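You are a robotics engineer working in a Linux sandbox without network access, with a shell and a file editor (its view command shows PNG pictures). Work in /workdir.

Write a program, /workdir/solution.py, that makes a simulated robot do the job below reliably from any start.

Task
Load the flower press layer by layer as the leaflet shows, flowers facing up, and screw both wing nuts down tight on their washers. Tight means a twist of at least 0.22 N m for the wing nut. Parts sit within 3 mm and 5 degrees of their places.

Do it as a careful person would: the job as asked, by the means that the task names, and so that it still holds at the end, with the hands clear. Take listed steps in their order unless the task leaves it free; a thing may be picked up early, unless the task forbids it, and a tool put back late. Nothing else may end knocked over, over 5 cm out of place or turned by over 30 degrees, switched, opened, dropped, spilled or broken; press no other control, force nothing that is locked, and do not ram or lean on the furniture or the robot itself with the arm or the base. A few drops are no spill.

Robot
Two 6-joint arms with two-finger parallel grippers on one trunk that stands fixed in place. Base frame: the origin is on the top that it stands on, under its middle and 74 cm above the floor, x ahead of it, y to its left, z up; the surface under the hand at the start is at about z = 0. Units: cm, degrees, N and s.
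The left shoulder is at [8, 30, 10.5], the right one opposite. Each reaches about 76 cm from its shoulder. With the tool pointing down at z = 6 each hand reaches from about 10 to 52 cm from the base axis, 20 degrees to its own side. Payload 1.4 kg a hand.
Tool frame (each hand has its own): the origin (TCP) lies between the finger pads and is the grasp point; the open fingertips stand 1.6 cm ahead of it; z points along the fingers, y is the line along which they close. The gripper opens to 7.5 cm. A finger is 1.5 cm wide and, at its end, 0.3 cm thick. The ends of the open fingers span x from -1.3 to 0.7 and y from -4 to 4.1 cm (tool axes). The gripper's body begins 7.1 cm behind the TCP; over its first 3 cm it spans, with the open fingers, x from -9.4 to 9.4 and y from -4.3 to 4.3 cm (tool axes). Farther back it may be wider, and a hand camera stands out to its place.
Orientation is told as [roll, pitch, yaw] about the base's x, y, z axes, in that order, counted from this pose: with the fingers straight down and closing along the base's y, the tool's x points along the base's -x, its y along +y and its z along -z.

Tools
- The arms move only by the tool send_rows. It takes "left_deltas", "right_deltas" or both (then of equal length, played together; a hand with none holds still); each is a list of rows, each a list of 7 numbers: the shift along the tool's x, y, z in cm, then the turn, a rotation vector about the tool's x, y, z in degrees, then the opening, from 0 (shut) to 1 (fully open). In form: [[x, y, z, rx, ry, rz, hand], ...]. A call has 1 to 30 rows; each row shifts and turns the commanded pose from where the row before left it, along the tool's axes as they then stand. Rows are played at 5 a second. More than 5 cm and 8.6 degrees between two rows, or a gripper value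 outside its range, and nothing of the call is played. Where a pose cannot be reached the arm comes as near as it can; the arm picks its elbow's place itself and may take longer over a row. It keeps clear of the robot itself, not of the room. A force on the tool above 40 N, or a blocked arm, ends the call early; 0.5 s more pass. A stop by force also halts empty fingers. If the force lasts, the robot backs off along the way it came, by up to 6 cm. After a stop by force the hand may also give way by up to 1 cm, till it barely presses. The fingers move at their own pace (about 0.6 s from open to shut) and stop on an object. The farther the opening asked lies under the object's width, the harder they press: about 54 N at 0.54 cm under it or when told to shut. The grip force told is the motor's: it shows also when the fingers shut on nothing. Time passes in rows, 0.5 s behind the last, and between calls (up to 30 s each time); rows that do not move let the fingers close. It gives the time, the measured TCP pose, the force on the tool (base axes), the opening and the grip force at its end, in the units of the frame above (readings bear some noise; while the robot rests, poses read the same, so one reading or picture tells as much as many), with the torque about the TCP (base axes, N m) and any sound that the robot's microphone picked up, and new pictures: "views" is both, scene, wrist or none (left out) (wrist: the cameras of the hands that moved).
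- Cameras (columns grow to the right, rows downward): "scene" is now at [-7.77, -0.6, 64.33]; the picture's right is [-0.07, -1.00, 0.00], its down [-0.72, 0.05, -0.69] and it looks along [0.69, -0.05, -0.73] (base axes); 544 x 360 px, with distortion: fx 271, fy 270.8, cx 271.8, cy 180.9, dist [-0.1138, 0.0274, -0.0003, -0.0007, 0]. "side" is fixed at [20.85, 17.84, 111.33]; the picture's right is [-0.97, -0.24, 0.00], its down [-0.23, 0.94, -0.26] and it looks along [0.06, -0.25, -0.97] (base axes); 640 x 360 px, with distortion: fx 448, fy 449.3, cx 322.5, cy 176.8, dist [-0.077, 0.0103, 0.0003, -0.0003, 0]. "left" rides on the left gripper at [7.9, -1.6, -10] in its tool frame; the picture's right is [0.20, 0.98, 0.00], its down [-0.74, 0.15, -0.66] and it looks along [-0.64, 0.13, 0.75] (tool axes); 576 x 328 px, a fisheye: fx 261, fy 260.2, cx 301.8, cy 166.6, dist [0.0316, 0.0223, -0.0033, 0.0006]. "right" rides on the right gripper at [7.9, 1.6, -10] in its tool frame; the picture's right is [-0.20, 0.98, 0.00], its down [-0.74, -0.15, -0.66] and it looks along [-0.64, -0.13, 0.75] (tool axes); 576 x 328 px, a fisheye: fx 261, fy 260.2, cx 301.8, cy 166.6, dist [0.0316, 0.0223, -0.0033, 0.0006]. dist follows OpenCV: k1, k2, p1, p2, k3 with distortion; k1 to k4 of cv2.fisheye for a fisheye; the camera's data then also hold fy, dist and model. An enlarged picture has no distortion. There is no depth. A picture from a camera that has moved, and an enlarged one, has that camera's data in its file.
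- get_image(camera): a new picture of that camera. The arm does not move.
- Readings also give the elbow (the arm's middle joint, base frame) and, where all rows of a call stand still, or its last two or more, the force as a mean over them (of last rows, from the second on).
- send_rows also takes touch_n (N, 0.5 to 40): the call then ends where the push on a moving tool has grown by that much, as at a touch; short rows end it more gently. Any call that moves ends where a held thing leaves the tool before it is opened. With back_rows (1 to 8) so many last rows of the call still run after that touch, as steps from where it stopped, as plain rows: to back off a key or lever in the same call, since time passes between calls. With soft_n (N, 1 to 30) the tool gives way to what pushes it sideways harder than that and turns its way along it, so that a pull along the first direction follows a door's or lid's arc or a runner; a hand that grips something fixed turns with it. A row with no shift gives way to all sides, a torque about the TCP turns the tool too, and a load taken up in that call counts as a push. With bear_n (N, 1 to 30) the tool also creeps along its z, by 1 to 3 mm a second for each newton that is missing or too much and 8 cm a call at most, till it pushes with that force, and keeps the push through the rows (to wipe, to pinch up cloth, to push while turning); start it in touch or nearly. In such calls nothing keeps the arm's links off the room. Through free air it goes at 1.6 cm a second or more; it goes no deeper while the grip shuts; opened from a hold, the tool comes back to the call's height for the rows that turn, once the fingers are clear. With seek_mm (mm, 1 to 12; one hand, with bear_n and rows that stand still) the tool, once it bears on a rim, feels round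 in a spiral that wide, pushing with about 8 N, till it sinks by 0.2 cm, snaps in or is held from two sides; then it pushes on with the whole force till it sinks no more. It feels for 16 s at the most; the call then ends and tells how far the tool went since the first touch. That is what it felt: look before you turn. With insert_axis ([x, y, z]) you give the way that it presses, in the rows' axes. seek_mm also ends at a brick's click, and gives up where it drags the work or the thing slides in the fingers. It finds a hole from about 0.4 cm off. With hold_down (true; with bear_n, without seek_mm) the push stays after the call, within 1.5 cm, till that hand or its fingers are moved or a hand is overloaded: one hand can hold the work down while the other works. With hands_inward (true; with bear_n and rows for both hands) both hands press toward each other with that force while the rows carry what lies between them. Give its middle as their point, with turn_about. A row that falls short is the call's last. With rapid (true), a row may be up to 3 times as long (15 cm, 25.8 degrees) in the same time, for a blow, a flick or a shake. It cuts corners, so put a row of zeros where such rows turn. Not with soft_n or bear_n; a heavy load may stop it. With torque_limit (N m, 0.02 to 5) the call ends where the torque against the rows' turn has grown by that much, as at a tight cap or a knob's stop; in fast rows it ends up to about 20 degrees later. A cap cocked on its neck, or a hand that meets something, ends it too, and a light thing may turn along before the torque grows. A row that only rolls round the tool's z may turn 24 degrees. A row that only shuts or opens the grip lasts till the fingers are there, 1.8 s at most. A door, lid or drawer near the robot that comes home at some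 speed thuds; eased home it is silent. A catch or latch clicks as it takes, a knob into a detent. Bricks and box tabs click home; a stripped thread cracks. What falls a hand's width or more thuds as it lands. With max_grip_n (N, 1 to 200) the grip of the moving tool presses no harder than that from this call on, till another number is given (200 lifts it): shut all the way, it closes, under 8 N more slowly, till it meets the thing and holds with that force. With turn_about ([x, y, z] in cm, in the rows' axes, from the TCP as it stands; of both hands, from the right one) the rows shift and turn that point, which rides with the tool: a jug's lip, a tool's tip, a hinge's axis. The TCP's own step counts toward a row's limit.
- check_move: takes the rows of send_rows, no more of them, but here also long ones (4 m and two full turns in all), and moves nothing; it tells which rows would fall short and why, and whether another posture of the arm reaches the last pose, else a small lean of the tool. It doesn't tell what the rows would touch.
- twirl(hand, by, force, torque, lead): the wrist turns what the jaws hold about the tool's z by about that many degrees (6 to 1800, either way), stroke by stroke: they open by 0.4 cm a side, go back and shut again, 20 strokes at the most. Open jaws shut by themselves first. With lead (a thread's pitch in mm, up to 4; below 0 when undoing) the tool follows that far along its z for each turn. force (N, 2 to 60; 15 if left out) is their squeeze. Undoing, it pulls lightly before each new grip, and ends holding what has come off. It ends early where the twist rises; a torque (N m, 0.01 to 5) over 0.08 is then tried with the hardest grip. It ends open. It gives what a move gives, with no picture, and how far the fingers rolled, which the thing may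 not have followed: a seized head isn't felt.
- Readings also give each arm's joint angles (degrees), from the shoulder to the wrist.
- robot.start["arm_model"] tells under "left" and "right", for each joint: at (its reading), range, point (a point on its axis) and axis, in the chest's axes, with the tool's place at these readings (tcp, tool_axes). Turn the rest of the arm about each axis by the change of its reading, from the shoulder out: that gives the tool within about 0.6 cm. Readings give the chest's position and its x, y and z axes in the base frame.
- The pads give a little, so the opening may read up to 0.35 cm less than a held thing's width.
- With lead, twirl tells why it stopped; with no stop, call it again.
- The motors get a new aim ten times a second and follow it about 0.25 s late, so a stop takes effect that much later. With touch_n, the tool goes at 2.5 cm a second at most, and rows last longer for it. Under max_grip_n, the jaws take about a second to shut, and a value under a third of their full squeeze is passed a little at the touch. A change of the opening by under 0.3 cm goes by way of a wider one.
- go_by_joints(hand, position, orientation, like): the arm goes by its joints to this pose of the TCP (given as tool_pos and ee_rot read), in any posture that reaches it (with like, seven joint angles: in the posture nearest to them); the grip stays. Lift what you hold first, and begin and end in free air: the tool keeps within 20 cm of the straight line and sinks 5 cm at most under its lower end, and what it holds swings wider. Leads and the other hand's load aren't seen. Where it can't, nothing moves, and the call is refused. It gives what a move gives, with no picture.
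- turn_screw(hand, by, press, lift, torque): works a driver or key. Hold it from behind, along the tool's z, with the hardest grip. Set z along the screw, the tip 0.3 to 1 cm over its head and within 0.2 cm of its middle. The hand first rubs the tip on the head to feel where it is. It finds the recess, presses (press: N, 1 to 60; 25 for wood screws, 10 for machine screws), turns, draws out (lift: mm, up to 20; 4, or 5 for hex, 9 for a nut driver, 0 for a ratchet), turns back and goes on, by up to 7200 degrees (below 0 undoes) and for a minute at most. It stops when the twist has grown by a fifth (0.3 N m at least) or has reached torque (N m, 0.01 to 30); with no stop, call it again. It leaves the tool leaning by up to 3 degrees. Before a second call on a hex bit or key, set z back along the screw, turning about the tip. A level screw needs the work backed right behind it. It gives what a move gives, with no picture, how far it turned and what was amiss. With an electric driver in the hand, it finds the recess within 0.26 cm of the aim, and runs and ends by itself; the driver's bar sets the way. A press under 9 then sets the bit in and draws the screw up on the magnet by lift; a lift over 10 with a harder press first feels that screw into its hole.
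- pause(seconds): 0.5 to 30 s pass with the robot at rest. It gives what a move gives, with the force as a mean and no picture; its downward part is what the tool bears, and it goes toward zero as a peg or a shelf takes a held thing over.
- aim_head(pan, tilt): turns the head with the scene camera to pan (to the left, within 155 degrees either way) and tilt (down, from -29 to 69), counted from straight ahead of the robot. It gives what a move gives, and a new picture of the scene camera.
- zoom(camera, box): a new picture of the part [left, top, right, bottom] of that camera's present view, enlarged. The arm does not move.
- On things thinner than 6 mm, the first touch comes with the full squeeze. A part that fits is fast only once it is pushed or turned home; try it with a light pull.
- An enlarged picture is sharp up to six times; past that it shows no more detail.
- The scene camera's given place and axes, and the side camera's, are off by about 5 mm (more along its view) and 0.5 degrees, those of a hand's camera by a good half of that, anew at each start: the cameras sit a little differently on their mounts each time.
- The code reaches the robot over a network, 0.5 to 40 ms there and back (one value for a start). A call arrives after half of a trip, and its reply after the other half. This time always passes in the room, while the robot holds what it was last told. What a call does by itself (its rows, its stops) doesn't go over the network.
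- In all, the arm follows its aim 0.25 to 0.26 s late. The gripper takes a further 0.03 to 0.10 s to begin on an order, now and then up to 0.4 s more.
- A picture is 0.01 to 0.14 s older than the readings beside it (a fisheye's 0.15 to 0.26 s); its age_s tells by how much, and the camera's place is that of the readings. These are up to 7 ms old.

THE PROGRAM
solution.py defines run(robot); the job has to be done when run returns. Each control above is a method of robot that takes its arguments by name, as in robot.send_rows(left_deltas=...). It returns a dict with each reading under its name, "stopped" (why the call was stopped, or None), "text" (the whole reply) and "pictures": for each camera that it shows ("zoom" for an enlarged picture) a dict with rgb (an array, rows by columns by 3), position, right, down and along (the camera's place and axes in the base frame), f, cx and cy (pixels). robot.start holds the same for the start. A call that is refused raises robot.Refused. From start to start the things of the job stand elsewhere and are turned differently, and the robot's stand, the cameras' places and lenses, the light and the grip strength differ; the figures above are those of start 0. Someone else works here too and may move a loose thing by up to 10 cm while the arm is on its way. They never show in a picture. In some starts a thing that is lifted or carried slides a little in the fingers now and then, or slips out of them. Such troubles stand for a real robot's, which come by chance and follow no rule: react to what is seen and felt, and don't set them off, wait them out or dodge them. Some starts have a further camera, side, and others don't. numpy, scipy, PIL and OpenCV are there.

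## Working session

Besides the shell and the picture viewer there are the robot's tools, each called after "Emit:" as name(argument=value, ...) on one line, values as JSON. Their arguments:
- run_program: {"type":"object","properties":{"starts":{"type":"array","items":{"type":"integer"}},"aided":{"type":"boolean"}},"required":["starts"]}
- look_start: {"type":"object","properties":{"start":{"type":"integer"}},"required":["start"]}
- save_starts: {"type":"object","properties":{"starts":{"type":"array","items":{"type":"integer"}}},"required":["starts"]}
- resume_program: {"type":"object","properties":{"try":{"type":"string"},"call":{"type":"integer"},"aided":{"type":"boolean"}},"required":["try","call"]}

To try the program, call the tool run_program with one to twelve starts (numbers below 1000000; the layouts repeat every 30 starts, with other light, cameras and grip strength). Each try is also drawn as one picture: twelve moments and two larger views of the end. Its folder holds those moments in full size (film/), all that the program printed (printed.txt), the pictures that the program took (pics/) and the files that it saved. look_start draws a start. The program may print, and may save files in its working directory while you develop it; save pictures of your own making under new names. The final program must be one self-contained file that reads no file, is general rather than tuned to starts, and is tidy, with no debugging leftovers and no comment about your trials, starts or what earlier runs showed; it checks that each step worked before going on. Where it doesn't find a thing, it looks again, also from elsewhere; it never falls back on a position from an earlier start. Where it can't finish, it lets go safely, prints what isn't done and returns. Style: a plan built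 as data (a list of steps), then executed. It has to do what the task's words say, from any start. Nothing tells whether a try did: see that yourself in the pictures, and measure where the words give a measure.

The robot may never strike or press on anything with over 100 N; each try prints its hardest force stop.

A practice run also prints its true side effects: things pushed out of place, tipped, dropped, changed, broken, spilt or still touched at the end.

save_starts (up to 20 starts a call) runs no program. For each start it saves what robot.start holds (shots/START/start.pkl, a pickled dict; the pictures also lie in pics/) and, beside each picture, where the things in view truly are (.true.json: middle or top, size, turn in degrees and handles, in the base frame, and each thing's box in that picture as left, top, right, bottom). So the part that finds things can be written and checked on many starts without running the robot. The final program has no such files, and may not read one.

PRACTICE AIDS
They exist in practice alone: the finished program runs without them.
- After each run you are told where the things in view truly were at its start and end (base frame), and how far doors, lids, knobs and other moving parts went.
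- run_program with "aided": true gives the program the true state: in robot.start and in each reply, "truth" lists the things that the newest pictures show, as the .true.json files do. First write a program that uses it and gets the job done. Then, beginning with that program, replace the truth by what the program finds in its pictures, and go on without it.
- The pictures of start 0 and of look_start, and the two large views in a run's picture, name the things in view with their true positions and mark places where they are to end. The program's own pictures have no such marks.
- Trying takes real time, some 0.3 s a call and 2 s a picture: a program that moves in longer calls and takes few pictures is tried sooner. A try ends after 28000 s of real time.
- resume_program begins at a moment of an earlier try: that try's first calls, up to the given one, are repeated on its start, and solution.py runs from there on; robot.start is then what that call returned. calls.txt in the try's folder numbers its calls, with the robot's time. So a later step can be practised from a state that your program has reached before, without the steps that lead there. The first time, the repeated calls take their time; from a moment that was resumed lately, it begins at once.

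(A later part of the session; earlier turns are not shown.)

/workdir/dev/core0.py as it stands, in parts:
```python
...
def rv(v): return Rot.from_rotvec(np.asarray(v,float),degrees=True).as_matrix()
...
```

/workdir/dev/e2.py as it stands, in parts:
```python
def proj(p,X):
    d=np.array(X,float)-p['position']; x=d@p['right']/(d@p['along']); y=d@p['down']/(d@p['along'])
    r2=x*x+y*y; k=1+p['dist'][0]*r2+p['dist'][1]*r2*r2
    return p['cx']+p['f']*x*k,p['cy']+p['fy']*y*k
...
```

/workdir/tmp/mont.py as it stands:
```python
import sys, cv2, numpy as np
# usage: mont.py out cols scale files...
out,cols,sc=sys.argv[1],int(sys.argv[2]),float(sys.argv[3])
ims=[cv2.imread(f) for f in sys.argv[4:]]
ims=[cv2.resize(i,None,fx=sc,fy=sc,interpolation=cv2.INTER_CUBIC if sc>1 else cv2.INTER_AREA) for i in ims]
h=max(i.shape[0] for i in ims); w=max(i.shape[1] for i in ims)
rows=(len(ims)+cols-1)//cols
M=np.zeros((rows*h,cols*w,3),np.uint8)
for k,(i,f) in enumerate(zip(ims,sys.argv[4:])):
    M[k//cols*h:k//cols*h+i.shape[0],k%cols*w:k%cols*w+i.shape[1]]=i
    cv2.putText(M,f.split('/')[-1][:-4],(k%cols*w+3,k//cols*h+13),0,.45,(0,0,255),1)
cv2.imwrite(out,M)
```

View /workdir/runs/005_start5/film.png

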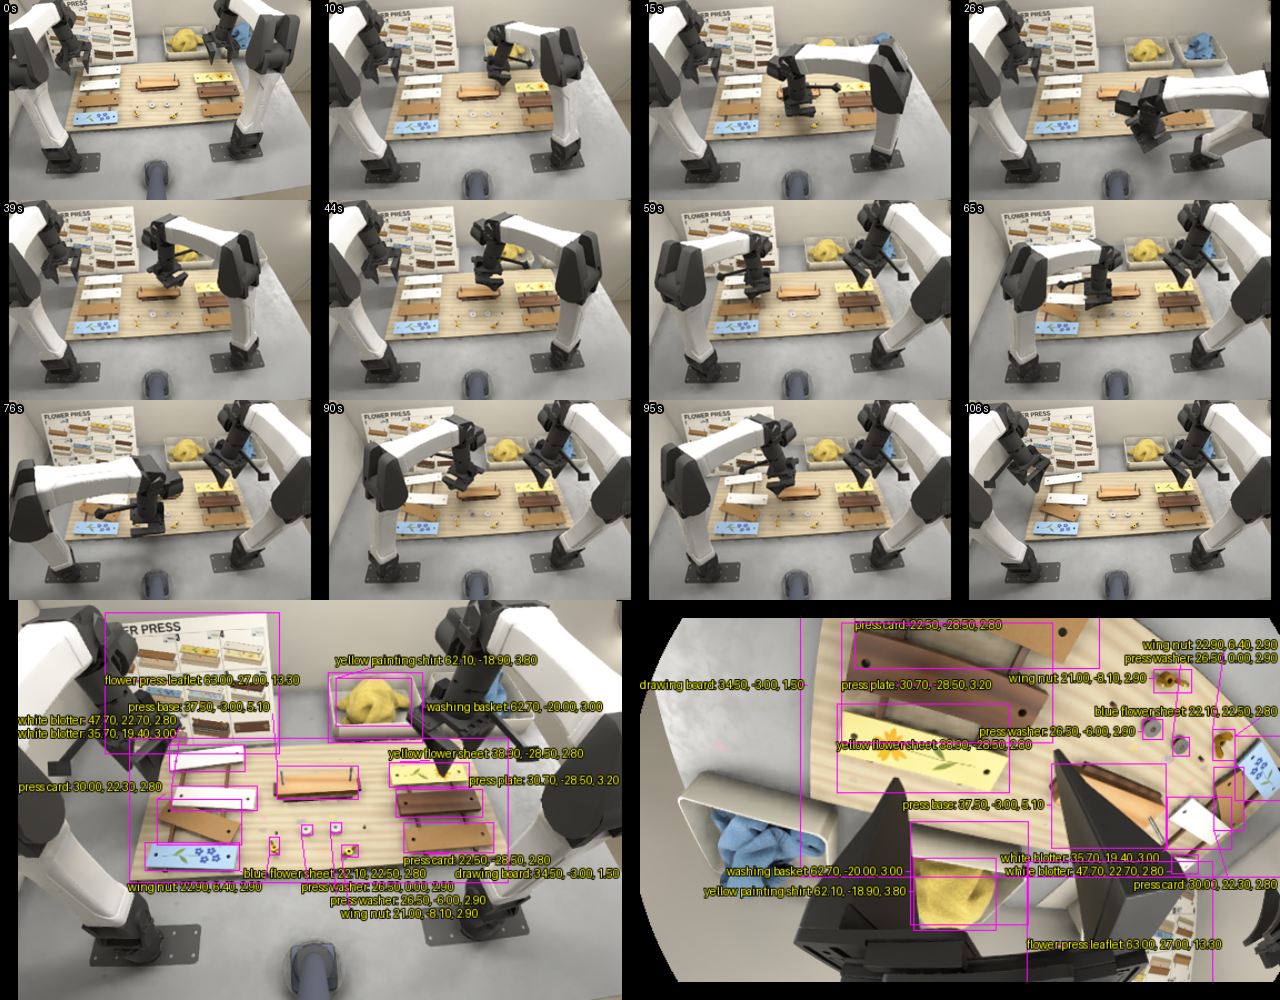

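```bash
cd /workdir; cat > tmp/l.py <<'E'
exec(open('dev/core0.py').read())
for s in (1,5):
  log=pickle.load(open(f'runs/005_start{s}/log.pkl','rb'))
  for i,(t,h,r,p,c) in enumerate(log):
    if r is None: continue
    ex=[l for l in r['text'].split('\n') if ':' not in l]
    print(s,i,t,h,r['clock'],c[0],np.array(r[h+'_tool_pos'])-c[0],r[h+'_ee_rot'],r[h+'_joint angles'],r[h+'_ft_force'],ex)
E
python3 tmp/l.py | cut -c1-220 | awk 'NR<=42 || (NR>42 && /pose/)'
```

```text
1 13 pose right 8.2 [ 31.5 -27.   14. ] [ 6.55 12.12 -4.67] [1.2, -0.6, 88.9] [30.8, 23.9, 0.0, 82.7, 74.1, 88.8, -58.1] [-2.1, -2.0, -1.2] []
1 14 pose right 9.8 [ 37.5 -27.    9. ] [ 6.48 12.15 -4.67] [0.9, -14.0, 89.4] [21.9, 31.4, 0.0, 81.8, 62.2, 76.7, -67.0] [-4.7, -0.5, 0.0] []
1 15 pose right 12.0 [ 22.5 -27.   10. ] [ 7.33 12.39 -4.68] [1.1, -15.0, 90.0] [32.4, 3.1, 0.0, 116.8, 52.8, 76.8, -56.9] [2.8, 0.5, 0.7] []
1 16 pose right 14.0 [ 26.5 -15.   12. ] [ 7.14 12.35 -4.57] [0.5, -1.7, 90.2] [48.4, 33.3, 0.0, 72.7, 73.1, 88.5, -41.8] [-2.5, -2.5, -1.3] []
1 17 pose right 15.8 [26.5 -6.   8. ] [ 7.77 10.8  -2.48] [-1.5, 1.3, 89.0] [54.8, 54.5, 0.0, 41.0, 84.7, 92.0, -34.2] [-1.7, -5.9, 3.1] []
1 18 pose right 18.1 [26.5 -9.   8. ] [ 8.64 14.27 -2.44] [-0.6, -7.1, 47.0] [50.5, 49.5, 0.0, 49.1, 74.4, 91.1, 3.5] [3.2, 6.3, 11.2] []
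1 19 pose right 20.5 [ 31.5 -11.   10. ] [ 7.03 12.67 -4.05] [1.2, -0.1, 0.9] [40.4, 54.4, 0.0, 40.0, 84.8, 89.2, 39.5] [-3.9, -3.9, -2.6] []
1 20 pose right 22.1 [ 22.5 -11.   10. ] [ 7.25 12.19 -5.59] [-1.4, 1.2, 0.5] [48.0, 36.8, 0.0, 74.5, 70.5, 90.0, 47.5] [3.3, 2.7, 0.1] []
1 21 pose right 25.7 [ 17.5 -11.   10. ] [ 7.48 12.39 -5.23] [0.6, 1.1, 88.6] [61.9, 32.5, 0.0, 80.6, 68.2, 89.9, -26.7] [1.9, 2.6, 0.6] []
1 22 pose right 27.3 [ 15.5 -15.    7. ] [ 8.22 14.1  -3.14] [-2.9, -3.5, 108.1] [63.6, 20.0, 0.0, 100.4, 55.1, 89.6, -44.3] [1.9, 4.7, 8.7] []
1 23 pose right 29.7 [ 34.5 -11.   13. ] [ 6.62 12.25 -4.26] [1.3, -15.4, 89.1] [41.2, 46.4, 0.0, 47.0, 77.1, 77.8, -47.0] [-3.2, -2.4, -1.8] []
1 24 pose right 30.7 [37.5 -9.  12. ] [ 6.84 12.7  -4.24] [-1.0, -17.2, 89.6] [40.9, 62.1, 0.0, 20.0, 85.6, 77.8, -47.2] [-2.7, -2.9, -1.5] []
1 25 pose right 31.5 [ 37.5 -10.   12. ] [ 6.65 13.42 -4.61] [-0.4, -16.1, 88.0] [41.0, 62.0, 0.0, 21.1, 85.5, 78.6, -45.8] [-1.0, 0.3, -0.3] []
1 26 pose right 32.5 [ 37.5 -10.   12. ] [ 6.58 13.6  -3.99] [0.2, -17.0, 81.7] [40.9, 61.9, 0.0, 19.7, 85.4, 78.8, -39.6] [-2.0, -0.9, -0.7] []
1 27 pose right 35.6 [ 37.5 -10.   12. ] [ 5.82 12.42 -5.82] [-12.2, -5.8, 159.4] [41.9, 39.4, 0.0, 66.2, 66.1, 79.3, -116.1] [2.7, 2.6, 2.2] []
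1 28 hyst right 38.6 [35.5 -9.  12. ] [ 5.79 11.26 -5.82] [-9.7, -24.3, 134.7] [38.8, 40.0, 0.0, 64.8, 67.3, 65.1, -92.0] [2.8, 3.0, 1.2] []
1 29 hyst right 40.7 [35.5 -9.  12. ] [ 5.73 11.16 -4.45] [-12.4, -24.2, 135.8] [38.7, 36.8, 0.0, 67.4, 65.4, 64.9, -92.0] [-3.2, -1.2, -1.0] []
1 30 hyst right 42.9 [35.5 -9.  12. ] [ 5.61 11.11 -4.42] [-11.7, -24.4, 134.4] [38.8, 36.8, 0.0, 67.2, 65.7, 65.0, -90.8] [-4.1, -3.0, -1.5] []
1 31 hyst right 45.1 [35.5 -9.  12. ] [ 6.01 10.66 -4.65] [-11.4, -24.4, 134.8] [38.0, 37.6, 0.0, 66.3, 66.6, 64.8, -92.2] [-0.6, -2.1, 0.6] []
1 32 hyst right 47.2 [35.5 -9.  12. ] [ 6.22 10.84 -4.06] [-12.0, -24.4, 135.0] [38.0, 37.6, 0.0, 65.1, 67.2, 64.8, -92.1] [-0.2, 0.3, 1.2] []
1 33 hyst right 49.4 [35.5 -9.  12. ] [ 6.06 10.89 -4.83] [-11.7, -24.5, 134.7] [38.2, 37.7, 0.0, 66.7, 65.7, 64.8, -91.8] [-3.1, -2.3, -0.9] []
1 34 pose left 56.1 [31.5 21.  14. ] [ 5.98 -4.05 -7.63] [0.3, -1.3, -88.9] [28.5, 19.7, 0.0, 95.2, 64.1, 89.0, -60.5] [0.3, -0.5, 2.2] []
1 35 pose left 57.6 [40.8  17.28  4.19] [0. 0. 0.] [-2.4, -13.0, -87.6] [20.5, 24.6, 0.0, 92.4, 60.2, 77.1, -67.1] [1.3, 0.4, 4.4] []
1 36 pose left 60.0 [22.5 21.  10. ] [ 0.45 -0.39  0.35] [1.0, -15.1, -90.2] [29.2, -20.4, 0.0, 125.0, 67.0, 77.3, -60.0] [0.6, -0.7, 0.5] []
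1 37 pose left 62.0 [26.5  9.  12. ] [-0.53  0.11 -0.41] [-0.4, 0.5, -90.0] [51.7, 11.5, 0.0, 94.0, 75.1, 89.9, -38.4] [-1.6, 1.3, -2.0] []
1 38 pose left 63.8 [26.5  0.   8. ] [-0.33  0.62 -0.3 ] [-0.8, 1.3, -90.1] [59.2, 29.0, 0.0, 79.2, 73.2, 90.0, -30.9] [-1.7, 3.6, -1.2] []
1 39 pose left 66.2 [26.5  3.   8. ] [-0.31 -0.23 -0.71] [0.3, 2.0, -45.7] [52.6, 27.2, 0.0, 83.1, 71.8, 90.1, 7.0] [2.5, -2.2, 1.2] []
1 40 pose left 68.5 [31.5  5.  10. ] [-0.58 -0.07 -1.03] [1.6, 1.4, -0.9] [40.7, 27.7, 0.0, 78.3, 76.0, 90.3, 39.8] [-1.6, 0.6, -2.1] []
1 41 pose left 70.1 [22.5  5.  10. ] [-0.08 -0.26 -0.49] [1.7, 1.0, -0.5] [50.7, 14.2, 0.0, 95.6, 72.1, 90.3, 50.2] [2.2, -2.4, 1.7] []
1 42 pose left 73.7 [17.5  5.  10. ] [ 0.04 -0.13 -0.45] [-0.5, 1.8, -88.5] [68.5, 11.9, 0.0, 98.5, 71.5, 90.1, -20.0] [1.3, -2.1, 0.6] []
1 43 pose left 75.3 [15.5  9.   7. ] [-0.14 -0.01 -0.21] [-1.0, 1.6, -108.6] [72.5, 1.6, 0.0, 116.4, 63.9, 90.1, -36.0] [0.8, -2.4, 0.2] []
1 44 pose left 77.7 [34.5  5.  13. ] [-0.23  0.1  -0.1 ] [0.7, -13.8, -89.4] [41.9, 20.7, 0.0, 78.1, 71.3, 80.3, -46.5] [-2.4, 2.8, -2.5] []
1 45 pose left 79.1 [37.5  3.  12. ] [-0.36  0.04 -0.16] [0.5, -13.7, -89.4] [41.3, 29.5, 0.0, 67.8, 73.1, 80.2, -47.2] [-3.4, 2.2, -1.8] []
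1 46 pose left 81.1 [37.5  4.  12. ] [-0.52 -0.27 -0.12] [-0.4, -2.5, -51.1] [41.1, 41.2, 0.0, 49.4, 87.0, 89.2, -10.0] [-2.6, 2.1, -1.7] []
1 47 pose left 83.5 [37.5  4.  12. ] [-0.59 -0.23 -1.02] [-0.5, 0.3, -5.6] [36.8, 41.3, 0.0, 51.8, 86.8, 89.4, 31.2] [1.9, -1.8, 0.8] []
1 48 pose left 88.1 [37.5  4.  12. ] [-0.31  0.11 -1.43] [-0.6, -0.4, -123.4] [45.6, 32.8, 0.0, 66.6, 81.1, 89.5, -77.8] [3.2, -2.5, 1.9] []
1 49 hyst left 91.0 [35.5  3.  12. ] [-0.14  0.56 -1.2 ] [0.4, -14.5, -94.9] [42.2, 24.8, 0.0, 77.0, 68.9, 78.7, -51.7] [3.4, -2.4, 1.6] []
1 50 hyst left 93.2 [35.5  3.  12. ] [-0.71  0.41 -0.5 ] [1.5, -15.7, -94.6] [42.9, 22.4, 0.0, 79.0, 67.6, 78.7, -50.4] [-3.1, 1.8, -2.8] []
1 51 hyst left 95.3 [35.5  3.  12. ] [-0.32  0.57 -0.48] [1.8, -15.7, -95.4] [42.3, 22.7, 0.0, 78.5, 67.7, 78.6, -51.7] [-2.4, 3.1, -1.5] []
1 52 hyst left 97.4 [35.5  3.  12. ] [-0.26 -0.13 -1.3 ] [0.3, -14.9, -94.3] [42.9, 25.4, 0.0, 76.4, 68.5, 78.6, -50.4] [2.6, -2.5, 0.7] []
1 53 hyst left 99.6 [35.5  3.  12. ] [-0.56  0.18 -1.21] [-0.1, -14.6, -94.2] [42.9, 25.0, 0.0, 76.8, 69.0, 78.6, -50.4] [2.7, -2.2, 1.5] []
1 54 hyst left 101.7 [35.5  3.  12. ] [-0.73  0.37 -2.1 ] [-0.6, -14.2, -94.2] [42.8, 24.9, 0.0, 79.0, 67.6, 78.6, -50.5] [-0.9, 0.1, -2.3] []
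5 13 pose right 8.2 [ 31.5 -27.   14. ] [ 7.04 12.77 -4.75] [0.8, -0.7, 89.0] [31.3, 25.3, 0.0, 80.8, 74.2, 89.0, -57.8] [-3.3, -1.7, -0.4] []
5 14 pose right 9.8 [ 37.5 -27.    9. ] [ 6.88 12.46 -4.89] [1.0, -14.1, 88.7] [22.0, 32.6, 0.0, 80.5, 62.2, 76.6, -66.3] [-3.2, -1.0, -1.5] []
5 15 pose right 10.8 [ 44.04 -14.48   3.89] [0. 0. 0.] [-0.1, -14.5, 89.4] [22.3, 30.9, 0.0, 83.6, 59.6, 76.7, -66.3] [-2.4, -0.7, -0.4] []
5 16 pose right 13.1 [ 26.5 -15.   12. ] [ 0.68  0.62 -0.15] [1.0, -0.9, 90.4] [42.7, 4.3, 0.0, 101.4, 74.4, 88.7, -47.7] [2.5, 0.9, 1.1] []
5 17 pose right 14.9 [26.5 -6.   8. ] [-0.33 -0.59  0.01] [2.0, 0.5, 90.3] [53.5, 17.7, 0.0, 94.3, 69.5, 88.7, -36.8] [-1.7, -2.5, -1.1] []
5 18 pose right 17.2 [26.5 -9.   8. ] [ 0.04  0.25 -0.38] [1.1, 2.2, 46.2] [45.5, 17.7, 0.0, 95.7, 68.9, 89.0, -0.7] [2.1, 0.7, 0.9] []
5 19 pose right 19.6 [ 31.5 -11.   10. ] [0.04 0.23 0.11] [0.6, 0.7, 1.0] [32.4, 18.8, 0.0, 88.1, 73.3, 89.2, 31.4] [-2.6, -2.2, -0.6] []
5 20 pose right 21.2 [ 22.5 -11.   10. ] [ 0.2   0.08 -0.11] [-0.7, 2.2, 0.4] [41.7, 5.0, 0.0, 105.8, 71.3, 89.1, 41.2] [2.8, 1.0, 0.6] []
5 21 pose right 24.8 [ 17.5 -11.   10. ] [0.12 0.17 0.09] [1.6, 0.9, 88.7] [62.9, -0.2, 0.0, 110.5, 71.2, 88.9, -25.8] [1.0, 2.4, 1.1] []
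5 22 pose right 26.3 [ 15.5 -15.    7. ] [0.02 0.13 0.3 ] [1.7, 0.3, 108.7] [66.4, -11.3, 0.0, 126.7, 65.9, 88.9, -42.3] [1.1, 1.7, 0.1] []
5 23 pose right 28.7 [ 34.5 -11.   13. ] [ 0.21 -0.06  0.  ] [-0.2, -14.8, 89.7] [33.5, 13.3, 0.0, 87.4, 70.8, 77.8, -55.3] [-2.2, -1.3, -2.2] []
5 24 pose right 30.1 [37.5 -9.  12. ] [0.22 0.02 0.08] [-0.2, -14.9, 89.8] [33.6, 21.6, 0.0, 78.6, 71.2, 77.8, -55.3] [-3.5, -2.1, -1.6] []
5 25 pose right 32.4 [ 37.5 -10.   12. ] [0.12 0.25 0.29] [0.9, -0.6, 45.9] [33.6, 34.0, 0.0, 60.7, 84.9, 89.0, -12.3] [-2.9, -1.5, -1.1] []
5 26 pose right 34.8 [ 37.5 -10.   12. ] [ 0.12  0.33 -0.19] [0.2, 1.3, 0.7] [29.2, 34.2, 0.0, 61.8, 85.0, 89.2, 28.5] [1.9, 0.3, 0.4] []
5 27 pose right 39.3 [ 37.5 -10.   12. ] [ 0.3  -0.06 -0.78] [2.7, -0.5, 118.6] [38.3, 26.9, 0.0, 74.2, 81.5, 89.1, -80.3] [3.6, 2.6, 1.3] []
5 34 pose left 59.0 [31.5 21.  14. ] [ 6.09 -4.2  -7.76] [0.0, -1.1, -88.0] [28.6, 20.6, 0.0, 94.2, 64.6, 89.1, -59.4] [0.8, 0.7, 0.7] []
5 35 pose left 60.6 [37.5 21.   9. ] [ 4.02 -3.46 -4.75] [-2.1, -13.3, -86.7] [19.6, 25.5, 0.0, 90.9, 60.3, 76.9, -66.9] [-8.1, 0.9, 17.6] []
5 36 pose left 62.7 [22.5 21.  10. ] [11.66 -5.78 -5.47] [13.2, -18.7, -93.6] [28.9, -0.7, 0.0, 124.6, 35.8, 79.4, -60.6] [5.0, 1.0, 11.5] []
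5 37 pose left 64.7 [26.5  9.  12. ] [ 5.45  0.51 -6.45] [-1.5, 7.3, -85.1] [45.0, 27.6, 0.0, 87.8, 71.2, 93.5, -39.8] [-3.4, 12.2, 6.8] []
5 38 pose left 66.3 [32.92  6.66  5.53] [0. 0. 0.] [1.1, 16.8, -81.4] [49.1, 41.3, 0.0, 69.2, 83.2, 99.8, -31.2] [3.0, -3.6, 0.7] []
5 39 pose left 68.4 [26.5  3.   8. ] [-0.3   1.27  1.03] [1.0, 3.1, -44.7] [51.3, 25.2, 0.0, 82.2, 75.8, 90.6, 6.6] [2.7, -2.1, 1.4] []
5 40 pose left 70.8 [31.5  5.  10. ] [-0.77  1.07  1.02] [1.4, 1.0, -0.2] [39.6, 25.0, 0.0, 77.5, 79.1, 90.5, 39.4] [-2.1, 1.9, -0.6] []
5 41 pose left 72.3 [22.5  5.  10. ] [-0.44  1.23  1.26] [2.4, 1.6, 0.3] [49.4, 11.7, 0.0, 94.8, 76.3, 90.3, 49.7] [2.9, -1.1, 0.4] []
5 42 pose left 75.9 [17.5  5.  10. ] [-0.37  0.77  1.45] [-0.9, 2.5, -87.5] [68.4, 10.3, 0.0, 96.3, 76.2, 89.9, -19.1] [1.2, -2.8, 0.2] []
5 43 pose left 77.5 [15.5  9.   7. ] [-0.61  0.84  1.85] [-1.6, 1.8, -107.5] [72.5, -0.8, 0.0, 114.1, 69.1, 89.7, -34.9] [1.2, -2.3, 1.5] []
5 44 pose left 79.8 [34.5  5.  13. ] [-0.71  1.11  1.26] [-0.3, -13.6, -88.2] [41.0, 19.5, 0.0, 76.6, 74.8, 79.9, -46.4] [-2.2, 2.0, -1.7] []
5 45 pose left 81.2 [37.5  3.  12. ] [-0.85  0.96  1.18] [-0.4, -13.5, -88.4] [40.6, 28.3, 0.0, 66.4, 76.4, 79.8, -47.0] [-3.0, 1.9, -2.9] []
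5 46 pose left 83.2 [37.5  4.  12. ] [-1.    0.57  1.31] [-1.4, -4.0, -57.1] [40.6, 37.2, 0.0, 52.7, 86.6, 87.5, -16.4] [-4.7, 3.2, -2.3] []
5 47 pose left 85.5 [37.5  4.  12. ] [-0.68  0.44  1.15] [-3.6, -1.9, -11.9] [36.0, 37.6, 0.0, 52.7, 86.5, 87.5, 24.1] [1.4, -1.5, 1.7] []
5 48 pose left 90.1 [37.5  4.  12. ] [-0.8   0.95  0.14] [0.4, -2.4, -129.3] [44.5, 28.3, 0.0, 69.6, 81.5, 87.6, -84.7] [3.6, -3.3, 1.5] []
```

```bash
cd /workdir; P=runs/005_start5/pics; ls $P | head -60 | tr '\n' ' '; python3 tmp/mont.py tmp/a.png 3 1.1 $(ls $P/*zoom.png)
```

```text
000_left.json 000_left.png 000_right.json 000_right.png 000_scene.json 000_scene.png 000_side.json 000_side.png 003_scene.json 003_scene.png 004_zoom.json 004_zoom.png 005_zoom.json 005_zoom.png 006_zoom.json 006_zoom.png 007_zoom.json 007_zoom.png 008_zoom.json 008_zoom.png 009_zoom.json 009_zoom.png 010_side.json 010_side.png 011_zoom.json 011_zoom.png 012_zoom.json 012_zoom.png 013_zoom.json 013_zoom.png 014_zoom.json 014_zoom.png 015_zoom.json 015_zoom.png 017_right.json 017_right.png 020_right.json 020_right.png 022_right.json 022_right.png 024_right.json 024_right.png 027_right.json 027_right.png 029_right.json 029_right.png 031_right.json 031_right.png 034_right.json 034_right.png 036_right.json 036_right.png 039_right.json 039_right.png 041_right.json 041_right.png 043_right.json 043_right.png 046_right.json 046_right.png 
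```

View /workdir/tmp/a.png

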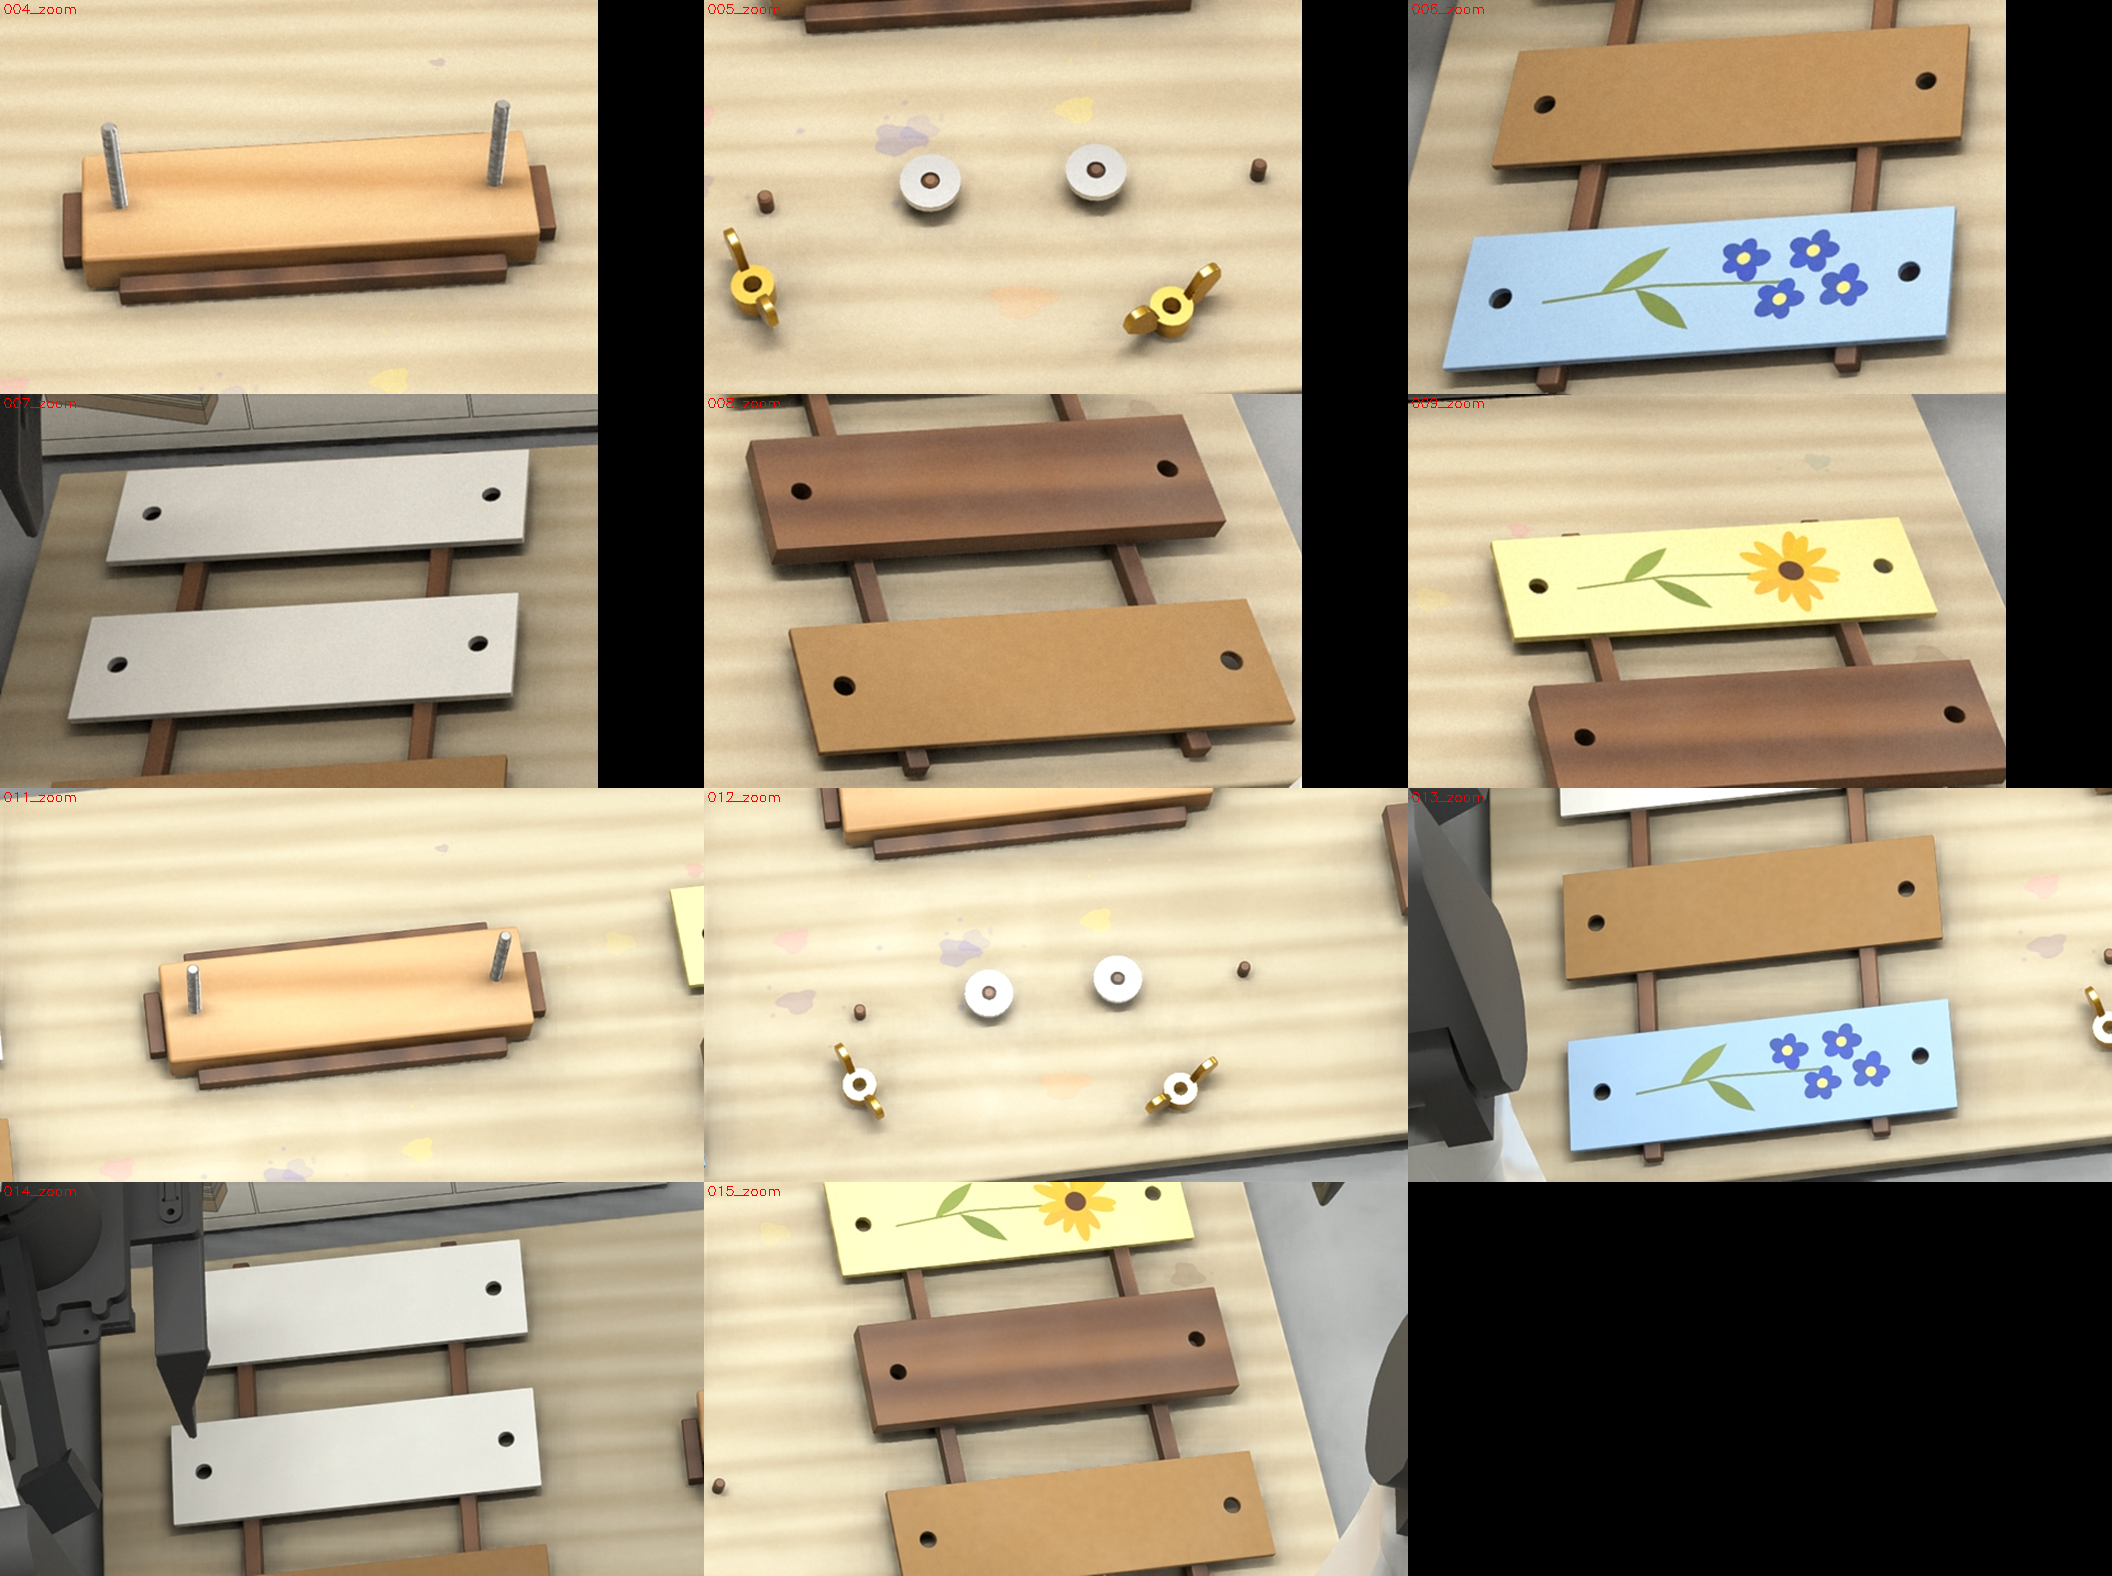

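```bash
cd /workdir; cat > dev/vis0.py <<'E'
from scipy import ndimage as ndi
from scipy.optimize import least_squares
class Cam:
    def __init__(s,p):
        s.pos=np.array(p['position'],float); U,_,V=np.linalg.svd(np.array([p['right'],p['down'],p['along']],float).T); s.R=U@V
        s.f=np.array([p['f'],p.get('fy',p['f'])]); s.c=np.array([p['cx'],p['cy']]); s.model=p.get('model','pin'); s.k=p.get('dist'); s.rgb=p['rgb']
        s.h,s.w=s.rgb.shape[:2]; s.img=s.rgb.astype(np.float32)
    def moved(s,d):
        c=Cam.__new__(Cam); c.__dict__.update(s.__dict__); c.pos=s.pos+d[:3]; c.R=rv(d[3:6])@s.R; return c
    def px(s,X):
        d=(np.asarray(X,float)-s.pos)@s.R
        if s.model=='fisheye':
            r=np.hypot(d[...,0],d[...,1])+1e-12; t=np.arctan2(r,d[...,2]); t2=t*t; k=s.k
            u=d[...,:2]*(t*(1+t2*(k[0]+t2*(k[1]+t2*(k[2]+t2*k[3]))))/r)[...,None]
        else:
            u=d[...,:2]/np.maximum(d[...,2:],1e-3)
            if s.model=='radial':
                k=s.k; x,y=u[...,0],u[...,1]; r2=np.minimum(x*x+y*y,4); g=1+r2*(k[0]+r2*(k[1]+r2*k[4]))
                u=np.stack([x*g+2*k[2]*x*y+k[3]*(r2+2*x*x),y*g+k[2]*(r2+2*y*y)+2*k[3]*x*y],-1)
        return u*s.f+s.c
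    def ray(s,uv):
        uv=np.asarray(uv,float); u=(uv-s.c)/s.f
        if s.model=='fisheye':
            rd=np.hypot(u[...,0],u[...,1])+1e-12; t=rd.copy(); k=s.k
            for i in range(12): t2=t*t; t=rd/(1+t2*(k[0]+t2*(k[1]+t2*(k[2]+t2*k[3]))))
            d=np.concatenate([u*(np.sin(t)/rd)[...,None],np.cos(t)[...,None]],-1)
        else:
            v=u.copy()
            if s.model=='radial':
                for i in range(15):
                    d=np.concatenate([v,np.ones_like(v[...,:1])],-1); v=v+u-(s.px(d@s.R.T+s.pos)-s.c)/s.f
            d=np.concatenate([v,np.ones_like(v[...,:1])],-1); d=d/np.linalg.norm(d,axis=-1,keepdims=True)
        return d@s.R.T
    def onz(s,uv,z):
        d=s.ray(uv); return s.pos+d*((z-s.pos[2])/d[...,2:])
    def sample(s,uv,img=None):
        img=s.img if img is None else img
        sh=uv.shape[:-1]; m=uv.reshape(sh[0],-1,2).astype(np.float32)
        return cv2.remap(img,m[...,0],m[...,1],cv2.INTER_LINEAR,borderMode=cv2.BORDER_REPLICATE).reshape(*sh,-1)
def seg(a,b,step=.4,trim=.2):
    a,b=np.array(a,float),np.array(b,float); L=np.linalg.norm(b-a); n=max(2,int(L/step)) if np.isscalar(step) else step[0]
    t=np.linspace(trim/L,1-trim/L,n)[:,None]; return a+t*(b-a),np.tile((b-a)/L,(n,1))
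def circ(c,r,n=24):
    a=np.arange(n)*2*np.pi/n; u=np.c_[np.cos(a),np.sin(a),0*a]; return np.array(c)+r*u,np.c_[-u[:,1],u[:,0],0*a]
def draw(cam,P,sc=2,col=(255,0,0),im=None):
    if im is None: im=cv2.resize(cam.rgb,None,fx=sc,fy=sc,interpolation=cv2.INTER_CUBIC)
    for u in (cam.px(P)+.5)*sc-.5:
        if np.all(np.abs(u)<1e4): cv2.circle(im,(int(u[0]*16),int(u[1]*16)),12,col,-1,cv2.LINE_AA,4)
    return im
def edges(cam,P,T,L,sig=1.):
    u=cam.px(P); t=cam.px(P+.02*T)-u; t/=np.linalg.norm(t,axis=1,keepdims=True)+1e-9; n=np.c_[-t[:,1],t[:,0]]
    s=np.arange(-L-3,L+3.01,.5); g=u[:,None,None]+s[None,:,None,None]*n[:,None,None]+np.array([-1.5,0,1.5])[None,None,:,None]*t[:,None,None]
    pr=cam.sample(g).mean(2); d=ndi.gaussian_filter1d(pr,2*sig,axis=1,order=1)*2; m=np.linalg.norm(d,axis=2)
    w=np.exp(-.5*(s/L)**2)*(np.abs(s)<=L); pk=np.zeros_like(m); pk[:,1:-1]=(m[:,1:-1]>=m[:,:-2])&(m[:,1:-1]>m[:,2:])
    i=np.clip(np.argmax(m*w*pk,1),1,len(s)-2); k=np.arange(len(P)); a,b,c=m[k,i-1],m[k,i],m[k,i+1]
    o=s[i]+.5*np.clip(.5*(a-c)/(a-2*b+c-1e-9),-1,1); ok=(b>4)&(np.abs(o)<=L)&(u[:,0]>4)&(u[:,1]>4)&(u[:,0]<cam.w-5)&(u[:,1]<cam.h-5)
    return u+o[:,None]*n,n,ok,b
E
cat > tmp/g1.py <<'E'
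exec(open('dev/core0.py').read()); exec(open('dev/vis0.py').read())
c0=np.array([37.5,-3,0])
strips=[(-15,25.5,3),(-6.8,25.5,3),(1.4,25.5,3),(9.6,25.5,3),(-15,-25.5,3),(-6.8,-25.5,3.8),(1.4,-25.5,3)]
def model(cam,hy=7.2,hr=.4):
    E=[]
    for x,y,z in strips:
        c=c0+[x,y,0]; v=cam.pos-c
        for sx in(-1,1):
            zz=z if v[0]*sx<2.6 else 2.6
            E.append(seg(c+[sx*2.6,-8.8,zz],c+[sx*2.6,8.8,zz],[30]))
            zz=z if v[1]*sx<8.8 else 2.6
            E.append(seg(c+[-2.6,sx*8.8,zz],c+[2.6,sx*8.8,zz],[12]))
            E.append(circ(c+[0,sx*hy,z],hr))
    for sy in(-1,1): E.append(circ(c0+[-11,3*sy,3],1.1,24))
    return np.vstack([e[0] for e in E]),np.vstack([e[1] for e in E])
out={}
for st in(5,1,6):
  log=pickle.load(open(f'runs/005_start{st}/log.pkl','rb'))
  for name in('scene','side'):
    cams=[Cam(l[3]) for l in log if l[0]=='zoom' and l[1]==name]; full=[Cam(l[3]) for l in log if l[0]=='full' and l[1]==name][0]
    x=np.r_[np.zeros(6),7.2,.4]
    for L,cs,nx in [(5,[full],6)]*3+[(2,[full],6)]*2+[(8,cams,8),(5,cams,8),(3,cams,8),(2,cams,8),(2,cams,8)]:
        M=[edges(c.moved(x),*model(c,*x[6:]),L) for c in cs]
        def res(y):
            y=np.r_[y,x[nx:]]; P=model(cs[0],*y[6:])[0]
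            return np.concatenate([(((c.moved(y).px(P)-m[0])*m[1]).sum(1))[m[2]] for c,m in zip(cs,M)])
        r=least_squares(res,x[:nx],loss='cauchy',f_scale=L/5); x[:nx]=r.x
    print(st,name,x,np.median(np.abs(r.fun)),len(r.fun)); out[st,name]=x
    if st==5 and name=='scene':
        cv2.imwrite('tmp/a.png',np.vstack([np.hstack([draw(c.moved(x),model(c,*x[6:])[0],1.6)[:560] for c in cams[i:i+2]]) for i in(0,2,4)])[...,::-1])
pickle.dump(out,open('tmp/camfit.pkl','wb'))
E
python3 tmp/g1.py
```

```text
5 scene [ 0.26 -0.02 -0.31  0.23  0.33 -0.03  7.3   0.39] 0.2057163485176364 1060
5 side [ 0.05  0.16  0.14 -0.22 -0.02 -0.19  7.3   0.39] 0.15606001747521167 805
1 scene [ 0.07  0.16 -0.    0.77 -0.21 -0.05  7.3   0.39] 0.24343772314264667 1065
1 side [ 0.14 -0.03  0.13  0.14 -0.13  0.21  7.3   0.39] 0.1673229675663729 820
6 scene [ 0.49 -0.01 -0.06 -0.11  0.03  0.13  7.3   0.4 ] 0.21535172555535254 1120
6 side [-0.08  0.02 -0.46 -0.21  0.25 -0.08  7.3   0.4 ] 0.223323182074366 1163
```

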